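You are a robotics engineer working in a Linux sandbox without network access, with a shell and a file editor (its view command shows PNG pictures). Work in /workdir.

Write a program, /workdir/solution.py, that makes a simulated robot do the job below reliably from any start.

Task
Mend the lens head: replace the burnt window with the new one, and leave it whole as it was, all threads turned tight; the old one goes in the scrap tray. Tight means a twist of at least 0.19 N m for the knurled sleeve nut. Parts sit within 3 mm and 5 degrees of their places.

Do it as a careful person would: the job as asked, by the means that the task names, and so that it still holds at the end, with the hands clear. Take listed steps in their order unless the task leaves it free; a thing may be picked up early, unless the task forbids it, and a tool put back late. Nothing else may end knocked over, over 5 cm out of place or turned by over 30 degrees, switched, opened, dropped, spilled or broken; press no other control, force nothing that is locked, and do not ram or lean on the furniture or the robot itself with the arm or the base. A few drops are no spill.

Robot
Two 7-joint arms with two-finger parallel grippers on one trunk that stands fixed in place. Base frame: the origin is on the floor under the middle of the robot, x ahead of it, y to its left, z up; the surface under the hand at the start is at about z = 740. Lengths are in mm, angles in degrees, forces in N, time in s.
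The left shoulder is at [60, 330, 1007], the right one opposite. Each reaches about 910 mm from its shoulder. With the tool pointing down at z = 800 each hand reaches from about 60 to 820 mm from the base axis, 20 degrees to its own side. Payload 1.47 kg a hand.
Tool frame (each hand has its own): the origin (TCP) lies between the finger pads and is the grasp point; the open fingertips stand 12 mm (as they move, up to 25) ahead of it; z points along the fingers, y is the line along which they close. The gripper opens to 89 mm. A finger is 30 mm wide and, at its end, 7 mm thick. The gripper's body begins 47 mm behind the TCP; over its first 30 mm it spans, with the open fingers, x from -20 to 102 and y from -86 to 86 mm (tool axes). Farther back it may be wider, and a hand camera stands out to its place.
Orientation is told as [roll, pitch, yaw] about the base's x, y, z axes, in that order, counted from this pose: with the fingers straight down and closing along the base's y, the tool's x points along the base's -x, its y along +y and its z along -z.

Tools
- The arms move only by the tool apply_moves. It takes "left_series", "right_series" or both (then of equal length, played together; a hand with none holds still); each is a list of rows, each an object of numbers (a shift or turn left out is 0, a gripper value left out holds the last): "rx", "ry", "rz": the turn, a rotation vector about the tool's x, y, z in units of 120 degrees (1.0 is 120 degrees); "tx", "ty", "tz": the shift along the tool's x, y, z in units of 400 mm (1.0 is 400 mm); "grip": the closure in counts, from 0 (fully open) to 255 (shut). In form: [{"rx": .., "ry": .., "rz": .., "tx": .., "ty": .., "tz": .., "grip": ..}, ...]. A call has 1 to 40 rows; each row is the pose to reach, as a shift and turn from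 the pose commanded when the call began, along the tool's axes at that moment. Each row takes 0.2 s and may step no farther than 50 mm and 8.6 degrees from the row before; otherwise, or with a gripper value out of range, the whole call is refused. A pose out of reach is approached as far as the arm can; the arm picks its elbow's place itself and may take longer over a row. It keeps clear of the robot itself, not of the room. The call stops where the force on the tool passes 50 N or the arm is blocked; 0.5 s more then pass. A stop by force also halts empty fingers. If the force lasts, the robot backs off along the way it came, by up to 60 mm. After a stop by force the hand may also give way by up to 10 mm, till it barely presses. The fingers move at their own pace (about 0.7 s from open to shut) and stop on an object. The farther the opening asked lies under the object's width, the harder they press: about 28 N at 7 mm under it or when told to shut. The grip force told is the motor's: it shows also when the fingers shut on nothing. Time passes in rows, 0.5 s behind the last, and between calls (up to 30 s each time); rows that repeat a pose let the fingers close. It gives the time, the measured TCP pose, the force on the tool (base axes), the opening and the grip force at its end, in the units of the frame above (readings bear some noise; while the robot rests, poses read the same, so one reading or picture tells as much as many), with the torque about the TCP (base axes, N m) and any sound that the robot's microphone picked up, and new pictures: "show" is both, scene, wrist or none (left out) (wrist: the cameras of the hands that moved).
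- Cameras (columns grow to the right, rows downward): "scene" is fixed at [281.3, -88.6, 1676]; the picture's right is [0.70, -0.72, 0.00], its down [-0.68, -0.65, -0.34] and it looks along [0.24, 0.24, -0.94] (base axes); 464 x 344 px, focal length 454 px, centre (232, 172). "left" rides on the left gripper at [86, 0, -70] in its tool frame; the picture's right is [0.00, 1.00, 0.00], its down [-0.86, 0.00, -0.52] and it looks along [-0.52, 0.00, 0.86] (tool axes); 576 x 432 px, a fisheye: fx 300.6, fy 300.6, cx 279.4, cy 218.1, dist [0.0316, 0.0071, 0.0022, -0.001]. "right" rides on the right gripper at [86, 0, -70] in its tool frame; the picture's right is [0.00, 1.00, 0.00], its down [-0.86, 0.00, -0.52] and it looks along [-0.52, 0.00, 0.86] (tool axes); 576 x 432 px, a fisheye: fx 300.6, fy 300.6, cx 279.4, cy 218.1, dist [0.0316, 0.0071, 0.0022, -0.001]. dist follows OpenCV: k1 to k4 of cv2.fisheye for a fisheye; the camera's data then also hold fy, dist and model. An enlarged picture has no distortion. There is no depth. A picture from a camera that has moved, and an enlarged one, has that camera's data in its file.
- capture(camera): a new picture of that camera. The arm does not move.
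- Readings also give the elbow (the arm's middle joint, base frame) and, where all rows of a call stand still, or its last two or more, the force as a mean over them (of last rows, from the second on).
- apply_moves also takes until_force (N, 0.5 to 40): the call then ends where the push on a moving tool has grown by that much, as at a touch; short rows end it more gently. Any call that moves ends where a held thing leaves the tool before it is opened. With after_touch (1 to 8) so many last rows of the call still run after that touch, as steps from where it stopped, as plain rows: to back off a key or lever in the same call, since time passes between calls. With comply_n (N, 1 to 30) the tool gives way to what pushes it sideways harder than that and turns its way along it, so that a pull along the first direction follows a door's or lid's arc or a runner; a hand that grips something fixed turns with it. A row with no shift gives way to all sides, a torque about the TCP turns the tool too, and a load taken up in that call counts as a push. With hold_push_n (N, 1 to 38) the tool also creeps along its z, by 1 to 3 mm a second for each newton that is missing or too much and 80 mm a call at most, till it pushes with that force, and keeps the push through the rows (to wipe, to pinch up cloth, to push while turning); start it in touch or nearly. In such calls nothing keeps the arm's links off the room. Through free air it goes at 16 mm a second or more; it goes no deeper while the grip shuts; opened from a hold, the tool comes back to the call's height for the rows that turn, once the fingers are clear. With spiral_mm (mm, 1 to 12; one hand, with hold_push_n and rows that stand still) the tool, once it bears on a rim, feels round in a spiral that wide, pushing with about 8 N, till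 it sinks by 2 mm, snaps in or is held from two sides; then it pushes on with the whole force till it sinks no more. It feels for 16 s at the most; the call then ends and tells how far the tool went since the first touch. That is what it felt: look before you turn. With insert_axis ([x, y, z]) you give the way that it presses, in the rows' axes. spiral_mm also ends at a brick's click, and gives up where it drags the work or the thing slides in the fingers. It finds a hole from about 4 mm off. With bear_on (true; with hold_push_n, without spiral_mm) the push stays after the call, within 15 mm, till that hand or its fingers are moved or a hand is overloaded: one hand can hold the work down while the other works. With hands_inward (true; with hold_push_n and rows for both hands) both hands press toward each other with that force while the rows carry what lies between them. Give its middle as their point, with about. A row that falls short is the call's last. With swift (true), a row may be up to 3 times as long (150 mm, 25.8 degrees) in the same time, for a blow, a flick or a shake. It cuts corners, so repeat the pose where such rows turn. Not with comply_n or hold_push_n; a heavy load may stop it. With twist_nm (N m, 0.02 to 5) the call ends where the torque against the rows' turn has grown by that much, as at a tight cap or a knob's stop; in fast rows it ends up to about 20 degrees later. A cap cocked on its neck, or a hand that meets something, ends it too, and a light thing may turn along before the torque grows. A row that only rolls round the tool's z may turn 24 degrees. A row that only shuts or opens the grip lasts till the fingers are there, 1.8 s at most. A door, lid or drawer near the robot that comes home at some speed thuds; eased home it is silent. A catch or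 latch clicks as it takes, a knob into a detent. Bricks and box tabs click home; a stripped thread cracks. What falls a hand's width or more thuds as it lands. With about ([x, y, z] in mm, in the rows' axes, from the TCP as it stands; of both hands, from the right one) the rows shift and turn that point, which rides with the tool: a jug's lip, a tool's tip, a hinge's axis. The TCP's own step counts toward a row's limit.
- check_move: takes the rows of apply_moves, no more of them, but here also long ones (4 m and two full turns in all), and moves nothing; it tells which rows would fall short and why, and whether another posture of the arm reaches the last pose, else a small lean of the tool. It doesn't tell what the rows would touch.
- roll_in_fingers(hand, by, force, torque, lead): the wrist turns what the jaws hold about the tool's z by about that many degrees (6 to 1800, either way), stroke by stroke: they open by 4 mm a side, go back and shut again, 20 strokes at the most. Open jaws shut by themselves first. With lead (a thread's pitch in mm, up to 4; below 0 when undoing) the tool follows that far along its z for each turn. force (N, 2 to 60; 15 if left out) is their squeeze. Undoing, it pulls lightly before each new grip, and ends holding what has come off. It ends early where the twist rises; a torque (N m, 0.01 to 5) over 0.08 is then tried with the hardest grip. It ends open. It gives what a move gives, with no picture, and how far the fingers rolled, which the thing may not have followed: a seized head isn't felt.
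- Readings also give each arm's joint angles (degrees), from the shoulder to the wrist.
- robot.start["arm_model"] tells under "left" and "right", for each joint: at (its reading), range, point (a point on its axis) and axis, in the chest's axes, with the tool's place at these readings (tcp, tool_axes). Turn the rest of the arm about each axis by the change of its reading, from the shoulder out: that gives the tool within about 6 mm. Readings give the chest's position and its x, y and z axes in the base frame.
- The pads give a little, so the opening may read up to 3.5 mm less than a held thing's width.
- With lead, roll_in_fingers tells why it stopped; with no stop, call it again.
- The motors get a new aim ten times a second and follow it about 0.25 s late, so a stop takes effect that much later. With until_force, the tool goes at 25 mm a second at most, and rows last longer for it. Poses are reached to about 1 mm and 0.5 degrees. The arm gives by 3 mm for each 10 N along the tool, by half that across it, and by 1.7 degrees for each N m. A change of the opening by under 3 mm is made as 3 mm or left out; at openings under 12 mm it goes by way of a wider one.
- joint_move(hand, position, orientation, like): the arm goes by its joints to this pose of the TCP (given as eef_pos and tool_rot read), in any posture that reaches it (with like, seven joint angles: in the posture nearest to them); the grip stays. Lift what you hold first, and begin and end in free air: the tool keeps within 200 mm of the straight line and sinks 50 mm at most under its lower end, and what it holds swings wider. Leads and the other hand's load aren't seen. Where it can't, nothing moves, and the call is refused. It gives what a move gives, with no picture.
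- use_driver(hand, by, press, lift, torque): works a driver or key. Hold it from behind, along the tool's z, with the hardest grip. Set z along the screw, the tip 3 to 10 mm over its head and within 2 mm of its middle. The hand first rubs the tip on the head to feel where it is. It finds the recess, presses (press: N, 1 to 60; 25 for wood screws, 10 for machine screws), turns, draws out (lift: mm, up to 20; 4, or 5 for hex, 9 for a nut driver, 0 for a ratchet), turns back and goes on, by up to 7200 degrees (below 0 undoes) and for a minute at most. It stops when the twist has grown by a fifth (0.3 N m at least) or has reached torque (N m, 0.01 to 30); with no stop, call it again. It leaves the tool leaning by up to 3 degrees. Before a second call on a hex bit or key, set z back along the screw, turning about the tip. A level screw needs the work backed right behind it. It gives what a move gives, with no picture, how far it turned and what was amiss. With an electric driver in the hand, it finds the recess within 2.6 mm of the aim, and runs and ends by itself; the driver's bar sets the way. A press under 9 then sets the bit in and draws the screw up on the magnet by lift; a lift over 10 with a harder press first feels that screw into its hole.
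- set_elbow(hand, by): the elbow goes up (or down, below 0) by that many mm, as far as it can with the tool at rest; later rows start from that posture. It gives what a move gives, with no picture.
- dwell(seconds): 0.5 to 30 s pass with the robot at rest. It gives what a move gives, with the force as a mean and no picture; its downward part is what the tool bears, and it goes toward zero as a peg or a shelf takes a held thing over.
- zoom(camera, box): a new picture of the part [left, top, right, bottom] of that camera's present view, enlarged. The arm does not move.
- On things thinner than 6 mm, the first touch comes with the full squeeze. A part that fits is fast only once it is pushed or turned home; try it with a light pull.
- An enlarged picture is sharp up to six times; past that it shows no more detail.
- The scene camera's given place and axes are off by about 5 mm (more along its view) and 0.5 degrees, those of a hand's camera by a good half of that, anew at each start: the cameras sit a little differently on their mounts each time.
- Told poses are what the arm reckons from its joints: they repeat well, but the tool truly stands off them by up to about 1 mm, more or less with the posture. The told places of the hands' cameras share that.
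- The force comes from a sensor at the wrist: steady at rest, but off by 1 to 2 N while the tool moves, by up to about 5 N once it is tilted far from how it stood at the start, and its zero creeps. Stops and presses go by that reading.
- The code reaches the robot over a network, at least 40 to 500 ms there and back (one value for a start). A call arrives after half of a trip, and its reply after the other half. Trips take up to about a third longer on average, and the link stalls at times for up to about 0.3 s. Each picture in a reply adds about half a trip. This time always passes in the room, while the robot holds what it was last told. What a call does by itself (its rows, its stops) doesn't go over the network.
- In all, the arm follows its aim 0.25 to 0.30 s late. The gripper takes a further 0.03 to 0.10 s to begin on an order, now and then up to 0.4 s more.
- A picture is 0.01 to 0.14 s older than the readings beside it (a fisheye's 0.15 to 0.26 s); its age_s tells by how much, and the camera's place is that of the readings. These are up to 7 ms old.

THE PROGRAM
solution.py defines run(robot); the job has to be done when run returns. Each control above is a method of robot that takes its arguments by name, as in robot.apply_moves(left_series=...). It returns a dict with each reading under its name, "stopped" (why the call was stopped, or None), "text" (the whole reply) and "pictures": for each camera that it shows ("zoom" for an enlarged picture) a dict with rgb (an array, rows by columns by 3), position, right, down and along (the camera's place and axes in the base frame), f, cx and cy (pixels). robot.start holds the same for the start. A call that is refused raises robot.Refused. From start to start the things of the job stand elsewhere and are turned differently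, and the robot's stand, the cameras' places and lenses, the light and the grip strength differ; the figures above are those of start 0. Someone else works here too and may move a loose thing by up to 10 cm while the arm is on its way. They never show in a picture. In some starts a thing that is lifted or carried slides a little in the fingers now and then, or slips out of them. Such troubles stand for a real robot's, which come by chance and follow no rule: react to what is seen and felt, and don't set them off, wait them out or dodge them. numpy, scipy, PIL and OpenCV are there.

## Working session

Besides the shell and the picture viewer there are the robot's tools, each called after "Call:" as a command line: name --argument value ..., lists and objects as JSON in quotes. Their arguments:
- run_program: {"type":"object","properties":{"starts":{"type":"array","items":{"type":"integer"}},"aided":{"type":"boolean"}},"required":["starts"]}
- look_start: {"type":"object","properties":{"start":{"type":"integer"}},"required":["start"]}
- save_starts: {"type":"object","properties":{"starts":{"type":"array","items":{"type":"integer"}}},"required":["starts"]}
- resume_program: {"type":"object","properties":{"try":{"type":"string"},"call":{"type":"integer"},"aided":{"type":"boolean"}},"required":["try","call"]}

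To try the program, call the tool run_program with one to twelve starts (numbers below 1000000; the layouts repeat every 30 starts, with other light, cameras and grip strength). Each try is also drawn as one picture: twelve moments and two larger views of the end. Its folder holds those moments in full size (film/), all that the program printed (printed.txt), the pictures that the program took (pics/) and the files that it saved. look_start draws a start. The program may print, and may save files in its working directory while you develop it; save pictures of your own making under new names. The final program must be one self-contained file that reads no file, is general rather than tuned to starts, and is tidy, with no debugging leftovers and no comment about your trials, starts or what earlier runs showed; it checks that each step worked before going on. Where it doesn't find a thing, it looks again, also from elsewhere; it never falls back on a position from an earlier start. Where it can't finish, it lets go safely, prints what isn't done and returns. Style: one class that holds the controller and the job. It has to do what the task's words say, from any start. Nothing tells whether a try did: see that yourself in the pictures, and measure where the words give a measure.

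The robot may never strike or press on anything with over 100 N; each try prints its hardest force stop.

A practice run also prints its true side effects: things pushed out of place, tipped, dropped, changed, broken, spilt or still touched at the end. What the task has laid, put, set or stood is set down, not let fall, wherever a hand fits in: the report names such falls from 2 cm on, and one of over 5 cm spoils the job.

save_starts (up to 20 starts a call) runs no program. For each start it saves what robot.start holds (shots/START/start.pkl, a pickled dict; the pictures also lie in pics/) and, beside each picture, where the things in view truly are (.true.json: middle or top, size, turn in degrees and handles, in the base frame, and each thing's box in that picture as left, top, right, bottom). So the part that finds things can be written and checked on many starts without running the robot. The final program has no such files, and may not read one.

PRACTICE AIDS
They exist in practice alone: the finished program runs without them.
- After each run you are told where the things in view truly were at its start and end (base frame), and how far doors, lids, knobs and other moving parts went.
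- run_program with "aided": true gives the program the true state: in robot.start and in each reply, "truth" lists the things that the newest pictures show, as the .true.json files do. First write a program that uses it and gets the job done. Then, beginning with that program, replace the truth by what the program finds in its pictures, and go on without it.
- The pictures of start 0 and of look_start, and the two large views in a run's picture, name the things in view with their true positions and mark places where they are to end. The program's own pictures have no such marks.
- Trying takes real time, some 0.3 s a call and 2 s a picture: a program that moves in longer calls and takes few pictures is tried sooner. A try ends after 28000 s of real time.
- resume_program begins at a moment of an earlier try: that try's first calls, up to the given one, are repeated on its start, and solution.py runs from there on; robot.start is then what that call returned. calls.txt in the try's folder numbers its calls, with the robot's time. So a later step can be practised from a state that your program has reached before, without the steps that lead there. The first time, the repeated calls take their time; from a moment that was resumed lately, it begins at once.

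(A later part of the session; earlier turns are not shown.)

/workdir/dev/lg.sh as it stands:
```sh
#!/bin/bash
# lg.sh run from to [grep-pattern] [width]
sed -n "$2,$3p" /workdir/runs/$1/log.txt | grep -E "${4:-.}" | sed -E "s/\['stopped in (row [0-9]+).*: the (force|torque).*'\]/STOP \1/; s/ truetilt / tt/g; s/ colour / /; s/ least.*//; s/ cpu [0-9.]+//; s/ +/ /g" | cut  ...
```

```bash
cd /workdir; sh dev/lg.sh 023_start105 225 312 . 230
```

```text
 #129 215.5 r 3 [491.9, -226.4, 808.7] [0.2, -0.4, -29.8] F [0.2, 0.4, 0.0] Tz 0.0 gap 56.4 J7 -141.5 el 1286 
 > behold (right, <new [ 491.9 -225.5 751.1] tilt 0.2 hd -148 m 0.93 err [ 0.8 0.5 -0.9] tt0>, ())
 recognise view27 <new [ 492.7 -225.3 752.3] tilt 0.3 hd -168 m 0.75 err [1.7 0.7 0.3] tt0> True
 < behold = <new [ 492.7 -225.3 752.3] tilt 0.3 hd -168 m 0.75 err [1.7 0.7 0.3] tt0>
 > behold (right, <new [ 492.7 -225.3 752.3] tilt 0.3 hd -168 m 0.75 err [1.7 0.7 0.3] tt0>, ())
 recognise view28 <new [ 492.7 -225.3 752.2] tilt 0.4 hd -170 m 0.75 err [1.6 0.7 0.2] tt0> True
 < behold = <new [ 492.7 -225.3 752.2] tilt 0.4 hd -170 m 0.75 err [1.6 0.7 0.2] tt0>
 < line_up = (grasp(yaw -30 pitch 0->0 end False depth 12 open 57 cost 4), <new [ 492.7 -225.3 752.2] tilt 0.4 hd -170 m 0.75 err [1.6 0.7 0.2] tt0>)
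 > close_in (right, <new [ 492.7 -225.3 752.2] tilt 0.4 hd -170 m 0.75 err [1.6 0.7 0.2] tt0>, grasp(yaw -30 pitch 0->0 end False depth 12 open 57 cost 4))
 #132 219.0 r 7 [492.7, -225.2, 778.9] [0.2, -0.4, -29.8] F [0.1, 0.4, -0.1] Tz 0.0 gap 56.4 J7 -143.7 el 1276 
 #133 220.8 r 1 g255 [492.8, -225.2, 779.1] [0.2, -0.4, -29.8] F [0.1, 0.4, 0.1] Tz 0.01 gap 40.0 J7 -143.7 el 1277 new [ 492 -224 762] t0
 > draw_off (right, <new [ 492.7 -225.3 752.2] tilt 0.4 hd -170 m 0.75 err [ 0.6 -1.3 0.2] tt0>)
 #134 222.4 r 4 [493.4, -224.5, 787.2] [0.2, -0.4, -29.8] F [0.0, 0.4, -0.4] Tz -0.01 gap 40.0 J7 -143.0 el 1279 new [ 493 -224 770] t0
 < draw_off = True
 < pick = grasp(yaw -30 pitch 0->0 end False depth 12 open 57 cost 4)
 > lower_onto_head (right)
 #135 224.4 r 6 [493.3, -225.0, 878.1] [0.2, -0.4, -29.8] F [0.2, 0.4, -0.4] Tz 0.0 gap 40.0 J7 -137.2 el 1298 new [ 492 -224 861] t0
 #136 227.5 r 11 [518.2, -18.1, 878.0] [0.2, 0.1, -29.9] F [0.1, 0.3, -0.6] Tz 0.0 gap 40.0 J7 -120.1 el 1260 new [517 -17 860] t1
 #137 228.7 r 2 [519.0, -19.5, 869.2] [0.2, 0.1, -29.9] F [0.1, 0.4, -0.6] Tz 0.0 gap 40.0 J7 -120.4 el 1259 new [518 -19 852] t1
 > check_load (right)
 recognise view29 <new [520.1 -18.2 842.2] tilt 0.2 hd 7 m 0.64 err [ 2.1 -0.2 0.2] tt1> True
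 recognise view30 <new [519.9 -18.3 842.2] tilt 0.2 hd -12 m 0.69 err [2. 0.7 0.2] tt1> True
 load [-0.3 1.6 27. ] [-0. 0.3]
 recognise view31 <body+neck [520. -19.8 752.2] tilt 0.7 hd 158 m 0.78 err [2.7 0.3 0.2] tt0> True
 #141 232.9 r 2 [518.8, -20.9, 862.2] [-0.5, -0.1, -29.9] F [0.0, 0.3, -0.3] Tz 0.0 gap 40.0 J7 -120.1 el 1257 new [518 -21 845] t1
 #142 235.1 r 7 [519.3, -20.9, 852.1] [-0.5, -0.1, -29.9] F [0.2, 0.4, -0.5] Tz 0.01 gap 39.6 J7 -120.2 el 1254 STOP row 7 new [518 -20 835] t0
 < lower_onto_head = True
 > let_go (right)
 #143 236.3 r 1 g98 [519.3, -20.7, 852.1] [-0.5, -0.1, -29.9] F [0.1, 0.4, -0.2] Tz 0.0 gap 55.2 J7 -120.2 el 1254 
 #144 238.0 r 4 [518.7, -21.0, 886.0] [-0.5, -0.1, -29.9] F [0.0, 0.4, -0.2] Tz -0.01 gap 55.2 J7 -119.5 el 1262 
 > inspect (right)
 #145 239.4 r 3 [520.3, -19.8, 946.6] [0.1, 0.1, -30.0] F [0.0, 0.3, -0.3] Tz 0.0 gap 55.2 J7 -119.0 el 1271 
 recognise view32 <body [520.2 -19.7 750.7] tilt 0.0 hd 110 m 0.95 err [ 3.2 0.3 -1.3] tt0> True
 recognise view32 <new [519.6 -19.5 825.1] tilt 0.1 hd -140 m 0.86 err [1.6 0.5 0.1] tt0> True
 recognise view32 <new [520. -19.6 824.6] tilt 1.0 hd -157 m 0.86 err [ 1.9 0.4 -0.4] tt0> True
 < uppermost (view32) = <new [519.6 -19.5 825.1] tilt 0.1 hd -140 m 0.86 err [1.6 0.5 0.1] tt0>
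 stack ('body', 'neck', 'new') askew None head [519.8 -19.4 752.2] loose (<nut [409.2 -23.5 752.1] tilt 0.4 hd 162 m 0.73 err [2.1 0.6 0.1] tt0>, <ring+nozzle [ 417.1 -123.5 752.1] tilt 0.4 hd 179 m 0.87 err [2. 0.5 0.1] tt0>, <bu
> fit_on (ring)
 > make_room (<ring+nozzle [ 417.1 -123.5 752.1] tilt 0.4 hd 179 m 0.87 err [2. 0.5 0.1] tt0>)
 < reaches (right, [ 417. -123.5 779.3], R(yaw -30 pitch 0.0)) = True
 < plan_grasp (right, <ring+nozzle [ 417.1 -123.5 752.1] tilt 0.4 hd 179 m 0.87 err [2. 0.5 0.1] tt0>) = grasp(yaw -30 pitch 0->0 end False depth 12 open 57 cost 4)
 < reaches (right, [ 417. -123.5 779.3], R(yaw -30 pitch 0.0)) = True
 < plan_grasp (right, <ring+nozzle [ 417.1 -123.5 752.1] tilt 0.4 hd 179 m 0.87 err [2. 0.5 0.1] tt0>) = grasp(yaw -30 pitch 0->0 end False depth 12 open 57 cost 4)
 < make_room = right
 > pick (right, <ring+nozzle [ 417.1 -123.5 752.1] tilt 0.4 hd 179 m 0.87 err [2. 0.5 0.1] tt0>)
 > line_up (right, <ring+nozzle [ 417.1 -123.5 752.1] tilt 0.4 hd 179 m 0.87 err [2. 0.5 0.1] tt0>)
 < reaches (right, [ 417. -123.5 779.3], R(yaw -30 pitch 0.0)) = True
 < plan_grasp (right, <ring+nozzle [ 417.1 -123.5 752.1] tilt 0.4 hd 179 m 0.87 err [2. 0.5 0.1] tt0>) = grasp(yaw -30 pitch 0->0 end False depth 12 open 57 cost 4)
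 #150 245.2 r 5 [416.9, -123.3, 891.2] [0.1, 0.1, -30.0] F [0.2, 0.5, -0.2] Tz 0.0 gap 55.2 J7 -118.9 el 1303 
 #151 246.6 r 3 [417.6, -123.6, 837.8] [-0.1, -0.4, -30.0] F [0.0, 0.5, -0.3] Tz 0.0 gap 55.2 J7 -119.7 el 1299 
 > behold (right, <ring+nozzle [ 417.1 -123.5 752.1] tilt 0.4 hd 179 m 0.87 err [2. 0.5 0.1] tt0>, ())
 recognise view33 <ring+nozzle [ 417.2 -123.4 751.8] tilt 0.4 hd -179 m 0.86 err [ 2.1 0.6 -0.2] tt0> True
 < behold = <ring+nozzle [ 417.2 -123.4 752.1] tilt 0.4 hd -179 m 0.86 err [2.1 0.6 0.1] tt0>
 > behold (right, <ring+nozzle [ 417.2 -123.4 752.1] tilt 0.4 hd -179 m 0.86 err [2.1 0.6 0.1] tt0>, ())
 recognise view34 <ring+nozzle [ 417.1 -123.4 751.7] tilt 0.3 hd 179 m 0.86 err [ 2.1 0.6 -0.3] tt0> True
 < behold = <ring+nozzle [ 417.1 -123.4 752.1] tilt 0.3 hd 179 m 0.86 err [2.1 0.6 0.1] tt0>
 < line_up = (grasp(yaw -30 pitch 0->0 end False depth 12 open 57 cost 4), <ring+nozzle [ 417.1 -123.4 752.1] tilt 0.3 hd 179 m 0.86 err [2.1 0.6 0.1] tt0>)
 > close_in (right, <ring+nozzle [ 417.1 -123.4 752.1] tilt 0.3 hd 179 m 0.86 err [2.1 0.6 0.1] tt0>, grasp(yaw -30 pitch 0->0 end False depth 12 open 57 cost 4))
 #154 251.4 r 13 [416.7, -123.4, 778.8] [-0.1, -0.4, -30.0] F [0.2, 0.5, -0.2] Tz 0.01 gap 55.2 J7 -122.1 el 1286 
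 #155 253.4 r 1 g255 [416.7, -123.6, 778.9] [-0.2, -0.4, -30.0] F [0.2, 0.7, -0.2] Tz 0.01 gap 40.8 J7 -122.1 el 1286 
 > draw_off (right, <ring+nozzle [ 417.1 -123.4 752.1] tilt 0.3 hd 179 m 0.86 err [ 1.1 -0.4 0.1] tt0>)
 #156 255.1 r 4 [417.0, -123.8, 787.5] [-0.2, -0.4, -30.0] F [0.2, 0.5, -1.7] Tz -0.01 gap 40.8 J7 -121.6 el 1288 ring [ 416 -123 769] t0; nozzle [ 416 -123 790] t0
 < draw_off = True
 < pick = grasp(yaw -30 pitch 0->0 end False depth 12 open 57 cost 4)
 > lower_onto_head (right)
 #157 257.1 r 6 [417.1, -124.5, 890.6] [-0.2, -0.4, -30.0] F [0.3, 0.7, -1.4] Tz 0.0 gap 40.8 J7 -118.5 el 1302 ring [ 416 -124 873] t0; nozzle [ 416 -124 894] t0
 #158 259.5 r 8 [519.0, -18.9, 892.0] [0.3, 0.0, -30.0] F [0.2, 0.5, -1.6] Tz 0.0 gap 40.8 J7 -119.7 el 1264 ring [518 -18 874] t1; nozzle [518 -18 895] t1
 #159 260.8 r 2 [519.6, -20.3, 882.5] [-0.1, 0.2, -30.0] F [0.1, 0.5, -1.4] Tz 0.01 gap 40.8 J7 -120.0 el 1261 ring [518 -19 865] t1; nozzle [518 -20 886] t1
 > check_load (right)
 recognise view35 <ring+nozzle [520. -19.2 855.9] tilt 0.5 hd -71 m 0.74 err [ 2.1 -0.3 0.9] tt1> True
 load [ 0.1 1.2 26.6] [-0.2 -0.4]
 recognise view36 <body+neck+new [519.7 -19.8 752.5] tilt 0.3 hd 154 m 0.82 err [2.6 0.3 0.5] tt0> True
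 #162 263.6 r 2 [519.1, -20.4, 875.3] [-0.1, 0.2, -30.0] F [0.2, 0.5, -1.5] Tz 0.01 gap 40.8 J7 -120.1 el 1260 ring [518 -20 857] t1; nozzle [518 -20 878] t1
 #163 265.3 r 7 [519.7, -20.8, 868.9] [-0.1, 0.2, -30.0] F [0.0, 0.4, -1.7] Tz 0.0 gap 40.8 J7 -120.2 el 1258 STOP row 5 ring [518 -20 851] t1; nozzle [519 -20 872] t1
 #164 266.8 r 3 [519.2, -21.1, 874.7] [-0.1, 0.2, -30.0] F [0.0, 0.4, -1.7] Tz 0.0 gap 40.8 J7 -120.1 el 1259 ring [518 -20 857] t1; nozzle [518 -21 878] t1
 < lower_onto_head = False
 > lower_onto_head (right)
 #165 268.0 r 2 [519.2, -20.6, 882.5] [0.0, -0.1, -30.0] F [0.1, 0.4, -1.5] Tz -0.01 gap 40.8 J7 -119.6 el 1262 ring [518 -20 865] t1; nozzle [518 -20 886] t1
 > check_load (right)
 recognise view37 <ring+nozzle [519.6 -19.5 855.6] tilt 0.8 hd -65 m 0.74 err [1.6 0.4 0.6] tt1> True
 load [ 0.3 1.2 26.9] [-0.7 -0.5]
 recognise view38 <body+neck+new [519.7 -19.9 752.1] tilt 0.3 hd 156 m 0.81 err [2.6 0.2 0.1] tt0> True
 #168 270.8 r 2 [519.0, -21.6, 875.9] [0.0, -0.1, -30.0] F [0.0, 0.5, -1.6] Tz 0.01 gap 40.8 J7 -119.8 el 1261 ring [518 -21 858] t1; nozzle [518 -21 879] t1
 #169 273.0 r 7 [519.5, -20.8, 865.0] [0.0, -0.2, -30.0] F [-0.2, 0.5, -0.6] Tz 0.01 gap 40.8 J7 -119.8 el 1257 STOP row 7 ring [518 -20 847] t0; nozzle [518 -20 868] t1
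 < lower_onto_head = True
 > let_go (right)
 #170 274.2 r 1 g94 [519.5, -20.8, 865.1] [0.0, -0.2, -30.0] F [-0.1, 0.4, -0.3] Tz 0.0 gap 56.4 J7 -119.8 el 1257 
 #171 276.3 r 6 [519.4, -21.1, 927.5] [0.0, -0.2, -30.0] F [0.1, 0.7, -0.4] Tz 0.0 gap 56.4 J7 -118.8 el 1270 
```

```bash
cd /workdir; sh dev/lg.sh 023_start91 560 1877 'PRINT|> put_by|> fit_on|< plan_grasp|< behold|^ *load|stack \(|left the tool|< free_place' 215 | awk '!s[$0]++' | head -150
```

```text
 < free_place (right, 30) = ([354. -78. 752.], R(yaw -100 pitch 30.0))
 load [-11.5 2. 28.4] [30.3 -1.2]
 < behold = <ring [353. -78.5 752.3] tilt 0.6 hd -27 m 0.95 err [2.1 2.5 0.3] tt0>
> fit_on (ring)
 < plan_grasp (right, <ring [353. -78.5 752.3] tilt 0.6 hd -27 m 0.95 err [2.1 2.5 0.3] tt0>) = grasp(yaw -75 pitch 0->0 end False depth 12 open 57 cost 4)
 < behold = <ring [352.7 -78.4 752.3] tilt 0.6 hd -15 m 0.87 err [1.8 2.6 0.3] tt0>
 < behold = <ring [352.6 -78.5 752.3] tilt 0.6 hd -12 m 0.87 err [1.7 2.5 0.3] tt0>
 load [-0. 2.3 28.4] [0.3 0.5]
 load [ 0.5 2.3 28.8] [0.3 0.4]
 stack ('body', 'neck', 'new', 'ring') askew None head [467.5 32.4 751.7] loose (<nut [352.8 33.5 752.7] tilt 0.3 hd 35 m 0.83 err [-1.1 3.6 0.7] tt0>, <burnt [477.9 274.2 756.1] tilt 0.5 hd -78 m 0.91 err [-0.1 -0.
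> fit_on (nozzle)
 < plan_grasp (right, <nozzle [353.6 129.7 752.3] tilt 0.6 hd -3 m 0.95 err [1.8 1.7 0.3] tt0>) = grasp(yaw -75 pitch 0->0 end False depth 12 open 57 cost 4)
 < behold = <nozzle [352.8 133.4 752.2] tilt 0.6 hd 24 m 0.91 err [ 5.9 -50.5 0.2] tt1>
PRINT Taking stock again: the copper nozzle is not where it was
 stack ('body', 'neck', 'new', 'ring') askew None head [467.1 31.5 751.7] loose (<nut [352.8 33.5 752.7] tilt 0.3 hd 35 m 0.83 err [-1.1 3.6 0.7] tt0>, <burnt [477.9 274.2 756.1] tilt 0.5 hd -78 m 0.91 err [-0.1 -0.
stack ('body', 'neck', 'new', 'ring') askew None head [467.1 31.5 751.7] loose (<burnt [477.9 274.2 756.1] tilt 0.5 hd -78 m 0.91 err [-0.1 -0.9 0.1] tt0>, <nut [353.3 33.3 752.8] tilt 0.1 hd 156 m 0.95 err [-0.8 3.
 < plan_grasp (right, <nozzle [345.4 216.2 750.8] tilt 0.2 hd 64 m 0.92 err [ 0.5 3.3 -1.2] tt0>) = grasp(yaw -30 pitch 0->0 end False depth 12 open 57 cost 4)
 < behold = <nozzle [346.1 215.1 752.2] tilt 0.5 hd 67 m 0.91 err [1.1 2.3 0.2] tt0>
 < behold = <nozzle [346. 215.1 752.2] tilt 0.5 hd 62 m 0.91 err [1.1 2.2 0.2] tt0>
 #335 442.7 r 12 [467.5, 31.3, 903.2] [-0.1, -0.2, -30.0] F [-0.2, -0.2, 0.4] Tz 0.0 gap 17.3 J7 -107.0 el 1270 ['stopped in row 12 (right hand): the held thing left the tool; the commanded pose is now th'] nozzle [
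PRINT Taking stock again: the right hand was stopped: stopped in row 12 (right hand): the held thing left the tool; the commanded pose is now the measured one
 < free_place (right, 0) = ([354. -78. 752.], R(yaw -60 pitch 0.0))
 #338 445.6 r 9 [417.3, -17.2, 902.5] [-0.2, -0.2, -43.2] F [-0.1, -0.3, -0.4] Tz 0.02 gap 0.0 J7 -95.0 el 1294 ['stopped in row 4 (right hand): the held thing left the tool; the commanded pose is now the'] new [406
PRINT Taking stock again: the right hand was stopped: stopped in row 4 (right hand): the held thing left the tool; the commanded pose is now the measured one
 stack ('body', 'neck') askew None head [466.9 32.7 751.7] loose (<burnt [477.9 274.2 756.1] tilt 0.5 hd -78 m 0.91 err [-0.1 -0.9 0.1] tt0>, <nut [353.3 33.3 752.8] tilt 0.1 hd 156 m 0.95 err [-0.8 3.3 0.8] tt0>) p
stack ('body', 'neck') askew None head [466.9 32.7 751.7] loose (<burnt [477.9 274.2 756.1] tilt 0.5 hd -78 m 0.91 err [-0.1 -0.9 0.1] tt0>, <nut [353.3 33.4 752.8] tilt 0.1 hd 87 m 0.94 err [-0.7 3.4 0.8] tt0>, <no
> fit_on (new)
 > put_by (<new [396.7 6.9 775.5] tilt 132.9 hd -1 m 0.79 err [-1.3 2.8 0. ] tt133>)
 < plan_grasp (right, <new [396.7 6.9 775.5] tilt 132.9 hd -1 m 0.79 err [-1.3 2.8 0. ] tt133>) = None
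 < plan_grasp (left, <new [396.7 6.9 775.5] tilt 132.9 hd -1 m 0.79 err [-1.3 2.8 0. ] tt133>) = None
 < plan_grasp (right, <ring [377.5 -40.4 770. ] tilt 179.4 hd -117 m 0.97 err [-1.5 2.5 0. ] tt180>) = grasp(yaw -145 pitch 65->-25 end False depth 12 open 57 cost 81)
 < behold = <ring [382.1 -44.2 770.1] tilt 179.9 hd 94 m 0.97 err [ 3.1 -1.2 0.1] tt180>
 < behold = <ring [382.2 -44.1 770.1] tilt 179.9 hd 94 m 0.97 err [ 3.2 -1.1 0.1] tt180>
 < free_place (right, -25) = ([354. 147. 752.], R(yaw -45 pitch -25.0))
 load [-3.5 2.5 13.5] [-51.9 0.1]
 < behold = <ring [342.3 148.6 772.5] tilt 90.1 hd -45 m 0.92 err [ 0.6 1.2 -0.5] tt90>
 < plan_grasp (right, <nut [353.3 33.4 752.8] tilt 0.1 hd 87 m 0.94 err [-0.7 3.4 0.8] tt0>) = grasp(yaw -45 pitch 0->0 end False depth 12 open 70 cost 4)
 < behold = <nut [354.1 32.7 752.3] tilt 0.6 hd 37 m 0.80 err [0.3 2.8 0.3] tt0>
 < behold = <nut [354.1 32.7 752.3] tilt 0.6 hd 37 m 0.79 err [0.3 2.8 0.3] tt0>
 < free_place (right, 0) = ([ 354. -186. 752.], R(yaw -45 pitch 0.0))
 load [ 0.2 2.6 39.9] [0. 0.5]
 < behold = <nut [ 353.6 -186. 752.3] tilt 0.3 hd 5 m 0.83 err [0.7 4.1 0.3] tt0>
 < plan_grasp (right, <new [396.7 6.9 775.5] tilt 132.9 hd -1 m 0.79 err [-1.3 2.8 0. ] tt133>) = grasp(yaw -1 pitch 0->0 end False depth 8 open 57 cost 121)
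 < behold = <new [397.4 7. 775.6] tilt 133.5 hd -1 m 0.80 err [-0.7 2.9 0.1] tt133>
 < behold = <new [397.4 7. 775.7] tilt 133.3 hd -1 m 0.80 err [-0.7 2.9 0.1] tt133>
 < free_place (right, 0) = ([354. -6. 752.], R(yaw -45 pitch 0.0))
 load [-1. 2.9 13.3] [-40.1 -2.5]
 < behold = <new [358.7 -10.4 772.5] tilt 137.9 hd -49 m 0.70 err [ 2.9 -0.2 4.5] tt180>
 > put_by (<new [358.7 -10.4 772.5] tilt 137.9 hd -49 m 0.70 err [ 2.9 -0.2 4.5] tt180>)
 < plan_grasp (right, <new [358.7 -10.4 772.5] tilt 137.9 hd -49 m 0.70 err [ 2.9 -0.2 4.5] tt180>) = grasp(yaw 131 pitch -25->65 end False depth 4 open 57 cost 82)
 < behold = <new [360.5 -14.4 771.2] tilt 179.5 hd 108 m 0.89 err [0.4 0.6 0.7] tt180>
 < plan_grasp (right, <new [360.5 -14.4 771.2] tilt 179.5 hd 108 m 0.89 err [0.4 0.6 0.7] tt180>) = grasp(yaw -35 pitch -25->65 end False depth 12 open 57 cost 65)
 < behold = <new [361.4 -13.7 771.1] tilt 179.7 hd -127 m 0.88 err [1.4 1.3 0.6] tt180>
 < behold = <new [361.2 -13.4 771.1] tilt 179.7 hd -126 m 0.88 err [1.1 1.6 0.6] tt180>
 < free_place (right, 65) = ([ 480. -195. 752.], R(yaw -100 pitch 65.0))
 load [ 0. 1.8 16.1] [24.4 -0. ]
 < behold = <new [ 478.2 -204.1 773.7] tilt 89.9 hd 81 m 0.83 err [3.8 1.3 0.7] tt90>
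 > put_by (<new [ 478.2 -204.1 773.7] tilt 89.9 hd 81 m 0.83 err [3.8 1.3 0.7] tt90>)
 < plan_grasp (right, <new [ 478.2 -204.1 773.7] tilt 89.9 hd 81 m 0.83 err [3.8 1.3 0.7] tt90>) = grasp(yaw -95 pitch 0->65 end False depth 12 open 57 cost 22)
 < behold = <new [ 475.7 -203.5 772.5] tilt 90.0 hd 80 m 0.86 err [ 1.3 1.9 -0.5] tt90>
 < behold = <new [ 475.9 -203.4 772.5] tilt 90.0 hd 80 m 0.87 err [ 1.5 2. -0.5] tt90>
 < free_place (right, 65) = ([354. -6. 752.], R(yaw -160 pitch 65.0))
 #468 622.7 r 5 [477.5, -191.2, 883.2] [0.2, 0.3, -95.1] F [0.0, 0.0, -0.4] Tz 0.01 gap 18.7 J7 -66.5 el 1298 ['heard: thud', 'stopped in row 5 (right hand): the held thing left the tool; the commanded pose is now t
PRINT Taking stock again: the right hand was stopped: stopped in row 5 (right hand): the held thing left the tool; the commanded pose is now the measured one
 stack ('body', 'neck') askew None head [468.6 31.5 751.7] loose (<burnt [477.9 274.2 756.1] tilt 0.5 hd -78 m 0.91 err [-0.1 -0.9 0.1] tt0>, <nozzle [445.4 -58.5 773.9] tilt 115.7 hd 163 m 0.86 err [-1.1 2.3 0.1] t
stack ('body', 'neck') askew None head [468.6 31.5 751.7] loose (<burnt [477.9 274.2 756.1] tilt 0.5 hd -78 m 0.91 err [-0.1 -0.9 0.1] tt0>, <nut [ 350.4 -187. 753. ] tilt 0.5 hd 42 m 0.94 err [-2.5 3.1 1. ] tt0>, <
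 > put_by (<new [ 485.2 -162.7 771.5] tilt 179.7 hd -115 m 0.93 err [-2.8 2.3 1. ] tt180>)
 < plan_grasp (right, <new [ 485.2 -162.7 771.5] tilt 179.7 hd -115 m 0.93 err [-2.8 2.3 1. ] tt180>) = grasp(yaw -135 pitch -25->65 end False depth 12 open 57 cost 67)
 < behold = <new [ 489.3 -163.8 771.2] tilt 179.5 hd 158 m 0.92 err [1.2 1.2 0.7] tt180>
 < behold = <new [ 489.5 -163.8 771.2] tilt 179.5 hd 159 m 0.92 err [1.4 1.2 0.7] tt180>
 load [-1.9 2. 17.7] [24.1 -0.5]
 < behold = <new [ 484.8 -205.1 773.6] tilt 89.9 hd 81 m 0.84 err [3.3 1.3 0.6] tt90>
 > put_by (<new [ 484.8 -205.1 773.6] tilt 89.9 hd 81 m 0.84 err [3.3 1.3 0.6] tt90>)
 < plan_grasp (right, <new [ 484.8 -205.1 773.6] tilt 89.9 hd 81 m 0.84 err [3.3 1.3 0.6] tt90>) = grasp(yaw -95 pitch 0->65 end False depth 12 open 57 cost 20)
 < behold = <new [ 482.6 -204.7 772.5] tilt 90.0 hd 80 m 0.86 err [ 1.2 1.7 -0.5] tt90>
 < behold = <new [ 482.2 -204.6 772.5] tilt 90.0 hd 80 m 0.86 err [ 0.8 1.7 -0.5] tt90>
 #521 699.4 r 12 [412.2, -100.8, 885.1] [-0.1, 32.9, -160.0] F [-1.4, -0.7, -0.7] Tz 0.03 gap 0.0 J7 66.9 el 1303 ['heard: thud', 'stopped in row 6 (right hand): the held thing left the tool; the commanded pose is n
PRINT Taking stock again: the right hand was stopped: stopped in row 6 (right hand): the held thing left the tool; the commanded pose is now the measured one
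 stack ('body', 'neck') askew None head [467.4 33.2 751.7] loose (<burnt [477.9 274.2 756.1] tilt 0.5 hd -78 m 0.91 err [-0.1 -0.9 0.1] tt0>, <nut [ 350.4 -187. 753. ] tilt 0.5 hd 42 m 0.94 err [-2.5 3.1 1. ] tt0>, 
stack ('body', 'neck') askew None head [467.4 33.2 751.7] loose (<burnt [477.9 274.2 756.1] tilt 0.5 hd -78 m 0.91 err [-0.1 -0.9 0.1] tt0>, <nut [ 351.8 -186.6 753. ] tilt 0.3 hd 87 m 0.93 err [-1.2 3.5 1. ] tt0>, 
 > put_by (<new [ 439.5 -128.9 772. ] tilt 179.7 hd -82 m 0.95 err [-1.5 3. 1.5] tt180>)
 < plan_grasp (right, <new [ 439.5 -128.9 772. ] tilt 179.7 hd -82 m 0.95 err [-1.5 3. 1.5] tt180>) = grasp(yaw -40 pitch -25->65 end False depth 12 open 57 cost 67)
 < behold = <new [ 442.6 -130. 771.1] tilt 179.8 hd -81 m 0.90 err [1.6 2. 0.6] tt180>
 < behold = <new [ 442.5 -130. 771.2] tilt 179.8 hd -77 m 0.89 err [1.5 2. 0.7] tt180>
 load [-0.2 1.8 15.6] [24. -0.3]
 < behold = <new [ 481.1 -204.9 772.5] tilt 90.1 hd 80 m 0.84 err [ 1.7 1.4 -0.5] tt90>
 > put_by (<new [ 481.1 -204.9 772.5] tilt 90.1 hd 80 m 0.84 err [ 1.7 1.4 -0.5] tt90>)
 < plan_grasp (right, <new [ 481.1 -204.9 772.5] tilt 90.1 hd 80 m 0.84 err [ 1.7 1.4 -0.5] tt90>) = grasp(yaw -96 pitch 0->65 end False depth 12 open 57 cost 23)
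 < behold = <new [ 480.9 -204.9 773.5] tilt 90.1 hd 79 m 0.87 err [1.6 1.4 0.4] tt90>
 < behold = <new [ 481.5 -205.4 773. ] tilt 90.1 hd 79 m 0.87 err [ 2.3 0.9 -0.1] tt90>
 #574 776.3 r 5 [483.5, -193.2, 884.8] [0.2, 0.4, -95.9] F [-0.1, 0.0, 0.1] Tz 0.01 gap 10.5 J7 -59.3 el 1295 ['heard: thud', 'stopped in row 5 (right hand): the held thing left the tool; the commanded pose is now t
 stack ('body', 'neck') askew None head [468.5 32.7 751.7] loose (<burnt [477.9 274.2 756.1] tilt 0.5 hd -78 m 0.91 err [-0.1 -0.9 0.1] tt0>, <nut [ 351.8 -186.6 753. ] tilt 0.3 hd 87 m 0.93 err [-1.2 3.5 1. ] tt0>,
stack ('body', 'neck') askew None head [468.5 32.7 751.7] loose (<burnt [477.9 274.2 756.1] tilt 0.5 hd -78 m 0.91 err [-0.1 -0.9 0.1] tt0>, <nut [ 351.5 -186.6 753.5] tilt 0.4 hd 79 m 0.93 err [-1.5 3.6 1.5] tt0>, 
 > put_by (<new [ 489.9 -200.6 773.3] tilt 90.2 hd 118 m 0.87 err [-1.6 1.7 0.3] tt90>)
 < plan_grasp (right, <new [ 489.9 -200.6 773.3] tilt 90.2 hd 118 m 0.87 err [-1.6 1.7 0.3] tt90>) = grasp(yaw -62 pitch 0->65 end False depth 12 open 57 cost 19)
 < behold = <new [ 493.6 -200.2 772.7] tilt 90.0 hd 118 m 0.87 err [ 2.1 2.2 -0.3] tt90>
 < behold = <new [ 493.4 -200.1 773. ] tilt 90.0 hd 118 m 0.88 err [ 1.9 2.3 -0. ] tt90>
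 load [-13.5 0.6 16.9] [57.3 0.2]
 < behold = <new [341.5 -9.7 757.4] tilt 20.9 hd 21 m 0.79 err [ 0.7 -0.5 5.4] tt0>
 > put_by (<new [341.5 -9.7 757.4] tilt 20.9 hd 21 m 0.79 err [ 0.7 -0.5 5.4] tt0>)
 < plan_grasp (right, <new [341.5 -9.7 757.4] tilt 20.9 hd 21 m 0.79 err [ 0.7 -0.5 5.4] tt0>) = grasp(yaw 17 pitch 0->-20 end False depth 12 open 57 cost 9)
 < behold = <new [341.3 -6.6 755.4] tilt 15.2 hd 27 m 0.77 err [-0.5 2.5 3.4] tt0>
 < plan_grasp (right, <new [341.3 -6.6 755.4] tilt 15.2 hd 27 m 0.77 err [-0.5 2.5 3.4] tt0>) = grasp(yaw -157 pitch 0->0 end False depth 12 open 57 cost 21)
 < behold = <new [346.1 -6.8 752.2] tilt 0.5 hd -40 m 0.81 err [2.2 1.1 0.2] tt0>
 < plan_grasp (right, <new [346.1 -6.8 752.2] tilt 0.5 hd -40 m 0.81 err [2.2 1.1 0.2] tt0>) = grasp(yaw -60 pitch 0->0 end False depth 12 open 57 cost 4)
 < behold = <new [345.5 -4.8 752.2] tilt 0.5 hd 32 m 0.82 err [1.6 3.2 0.2] tt0>
 < behold = <new [345.7 -5.2 752.2] tilt 0.5 hd 32 m 0.82 err [1.8 2.8 0.2] tt0>
 < free_place (right, 0) = ([354. -6. 752.], R(yaw -30 pitch 0.0))
 load [-0.5 2.8 27.2] [1. 0.3]
 < behold = <new [353.9 -6. 752.2] tilt 0.4 hd 47 m 0.81 err [0.9 3.1 0.2] tt0>
 < plan_grasp (right, <new [353.9 -6. 752.2] tilt 0.4 hd 47 m 0.81 err [0.9 3.1 0.2] tt0>) = grasp(yaw -50 pitch 0->0 end False depth 12 open 57 cost 5)
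 < behold = <new [354.6 -5.8 752.2] tilt 0.4 hd 42 m 0.80 err [1.7 3.2 0.2] tt0>
 < behold = <new [354.4 -6.3 752.2] tilt 0.4 hd 42 m 0.81 err [1.5 2.8 0.2] tt0>
 #662 884.5 r 6 [353.7, -6.3, 878.4] [-0.1, 0.0, -50.3] F [-0.3, 0.3, -0.1] Tz 0.01 gap 0.0 J7 -82.3 el 1298 ['stopped in row 6 (right hand): the held thing left the tool; the commanded pose is now the'] new [339 -2
 stack ('body', 'neck') askew None head [468.2 32.8 751.7] loose (<burnt [477.9 274.2 756.1] tilt 0.5 hd -78 m 0.91 err [-0.1 -0.9 0.1] tt0>, <nut [ 351.5 -186.6 753.5] tilt 0.4 hd 79 m 0.93 err [-1.5 3.6 1.5] tt0>,
stack ('body', 'neck') askew None head [468.2 32.8 751.7] loose (<burnt [477.9 274.2 756.1] tilt 0.5 hd -78 m 0.91 err [-0.1 -0.9 0.1] tt0>, <nut [ 350.9 -186.9 752.8] tilt 0.4 hd 65 m 0.93 err [-2. 3.3 0.8] tt0>, <
 < plan_grasp (right, <new [338.2 -19.1 751. ] tilt 0.4 hd 73 m 0.96 err [-0.8 3. -1. ] tt0>) = grasp(yaw -45 pitch 0->0 end False depth 12 open 57 cost 4)
 < behold = <new [340.6 -19.4 752.2] tilt 0.5 hd 36 m 0.78 err [1.7 2.7 0.2] tt0>
 < behold = <new [340.4 -19.6 752.2] tilt 0.4 hd 41 m 0.78 err [1.4 2.4 0.2] tt0>
 load [-0.9 2.8 28.8] [0.2 0.1]
 load [-1.2 2.5 28.6] [0.2 0.2]
 stack ('body', 'neck', 'new') askew None head [468. 33.1 751.9] loose (<burnt [477.9 274.2 756.1] tilt 0.5 hd -78 m 0.91 err [-0.1 -0.9 0.1] tt0>, <nut [ 350.9 -186.9 752.8] tilt 0.4 hd 65 m 0.93 err [-2. 3.3 0.8] 
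 > put_by (<ring [341.5 150.8 770.6] tilt 90.2 hd -45 m 0.85 err [-0.1 3.4 -2.4] tt90>)
 < plan_grasp (right, <ring [341.5 150.8 770.6] tilt 90.2 hd -45 m 0.85 err [-0.1 3.4 -2.4] tt90>) = grasp(yaw 131 pitch 0->65 end False depth 12 open 57 cost 28)
 < behold = <ring [341.8 148.1 772.6] tilt 90.2 hd -45 m 0.88 err [ 0.2 0.7 -0.5] tt90>
 < behold = <ring [342.2 148.2 772.6] tilt 90.2 hd -45 m 0.88 err [ 0.6 0.8 -0.5] tt90>
 < free_place (right, 65) = ([354. 75. 752.], R(yaw -130 pitch 65.0))
 load [-10.1 1.4 17.1] [57.2 -3.5]
 < behold = <ring [349. 67.4 757.9] tilt 18.5 hd 51 m 0.73 err [ 3.8 -0.4 5.9] tt0>
 > put_by (<ring [349. 67.4 757.9] tilt 18.5 hd 51 m 0.73 err [ 3.8 -0.4 5.9] tt0>)
 < plan_grasp (right, <ring [349. 67.4 757.9] tilt 18.5 hd 51 m 0.73 err [ 3.8 -0.4 5.9] tt0>) = grasp(yaw -125 pitch 0->0 end False depth 12 open 57 cost 21)
 < behold = <ring [348. 71.3 754.1] tilt 7.2 hd 47 m 0.76 err [1.8 2.1 2.1] tt0>
 < plan_grasp (right, <ring [348. 71.3 754.1] tilt 7.2 hd 47 m 0.76 err [1.8 2.1 2.1] tt0>) = grasp(yaw -45 pitch 0->0 end False depth 12 open 57 cost 8)
 < behold = <ring [348. 73.2 752.2] tilt 0.3 hd -3 m 0.87 err [1.1 3.1 0.2] tt0>
 < plan_grasp (right, <ring [348. 73.2 752.2] tilt 0.3 hd -3 m 0.87 err [1.1 3.1 0.2] tt0>) = grasp(yaw -45 pitch 0->0 end False depth 12 open 57 cost 4)
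 < behold = <ring [348.4 73.3 752.1] tilt 0.3 hd 10 m 0.84 err [1.4 3.3 0.1] tt0>
 < behold = <ring [348.6 73. 752.2] tilt 0.3 hd 1 m 0.83 err [1.7 3. 0.2] tt0>
 < free_place (right, 0) = ([354. 75. 752.], R(yaw -45 pitch 0.0))
 load [ 0. 2.8 27.8] [0. 0.2]
 < behold = <ring [354.4 74.1 752.3] tilt 0.4 hd 7 m 0.86 err [1.4 3.1 0.3] tt0>
 < plan_grasp (right, <ring [354.4 74.1 752.3] tilt 0.4 hd 7 m 0.86 err [1.4 3.1 0.3] tt0>) = grasp(yaw -45 pitch 0->0 end False depth 12 open 57 cost 4)
 < behold = <ring [353.1 73.9 752.2] tilt 0.4 hd 7 m 0.83 err [0.2 2.9 0.2] tt0>
 < behold = <ring [353.9 74.3 752.2] tilt 0.4 hd 9 m 0.83 err [1. 3.3 0.2] tt0>
 load [ 0.2 2.8 27.9] [ 0.2 -0.2]
 load [-0.2 2.7 27.8] [ 0.1 -0.2]
 stack ('body', 'neck', 'new', 'ring') askew None head [467.5 33.6 752.8] loose (<burnt [477.9 274.2 756.1] tilt 0.5 hd -78 m 0.91 err [-0.1 -0.9 0.1] tt0>, <nut [ 350.9 -186.9 752.8] tilt 0.4 hd 65 m 0.93 err [-2. 
 > put_by (<nozzle [445.6 -58.1 774.1] tilt 115.8 hd 163 m 0.85 err [-0.8 2.7 0.3] tt116>)
 < plan_grasp (right, <nozzle [445.6 -58.1 774.1] tilt 115.8 hd 163 m 0.85 err [-0.8 2.7 0.3] tt116>) = None
 < plan_grasp (left, <nozzle [445.6 -58.1 774.1] tilt 115.8 hd 163 m 0.85 err [-0.8 2.7 0.3] tt116>) = None
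PRINT Taking stock again: no hand finds a way to take the copper nozzle
```

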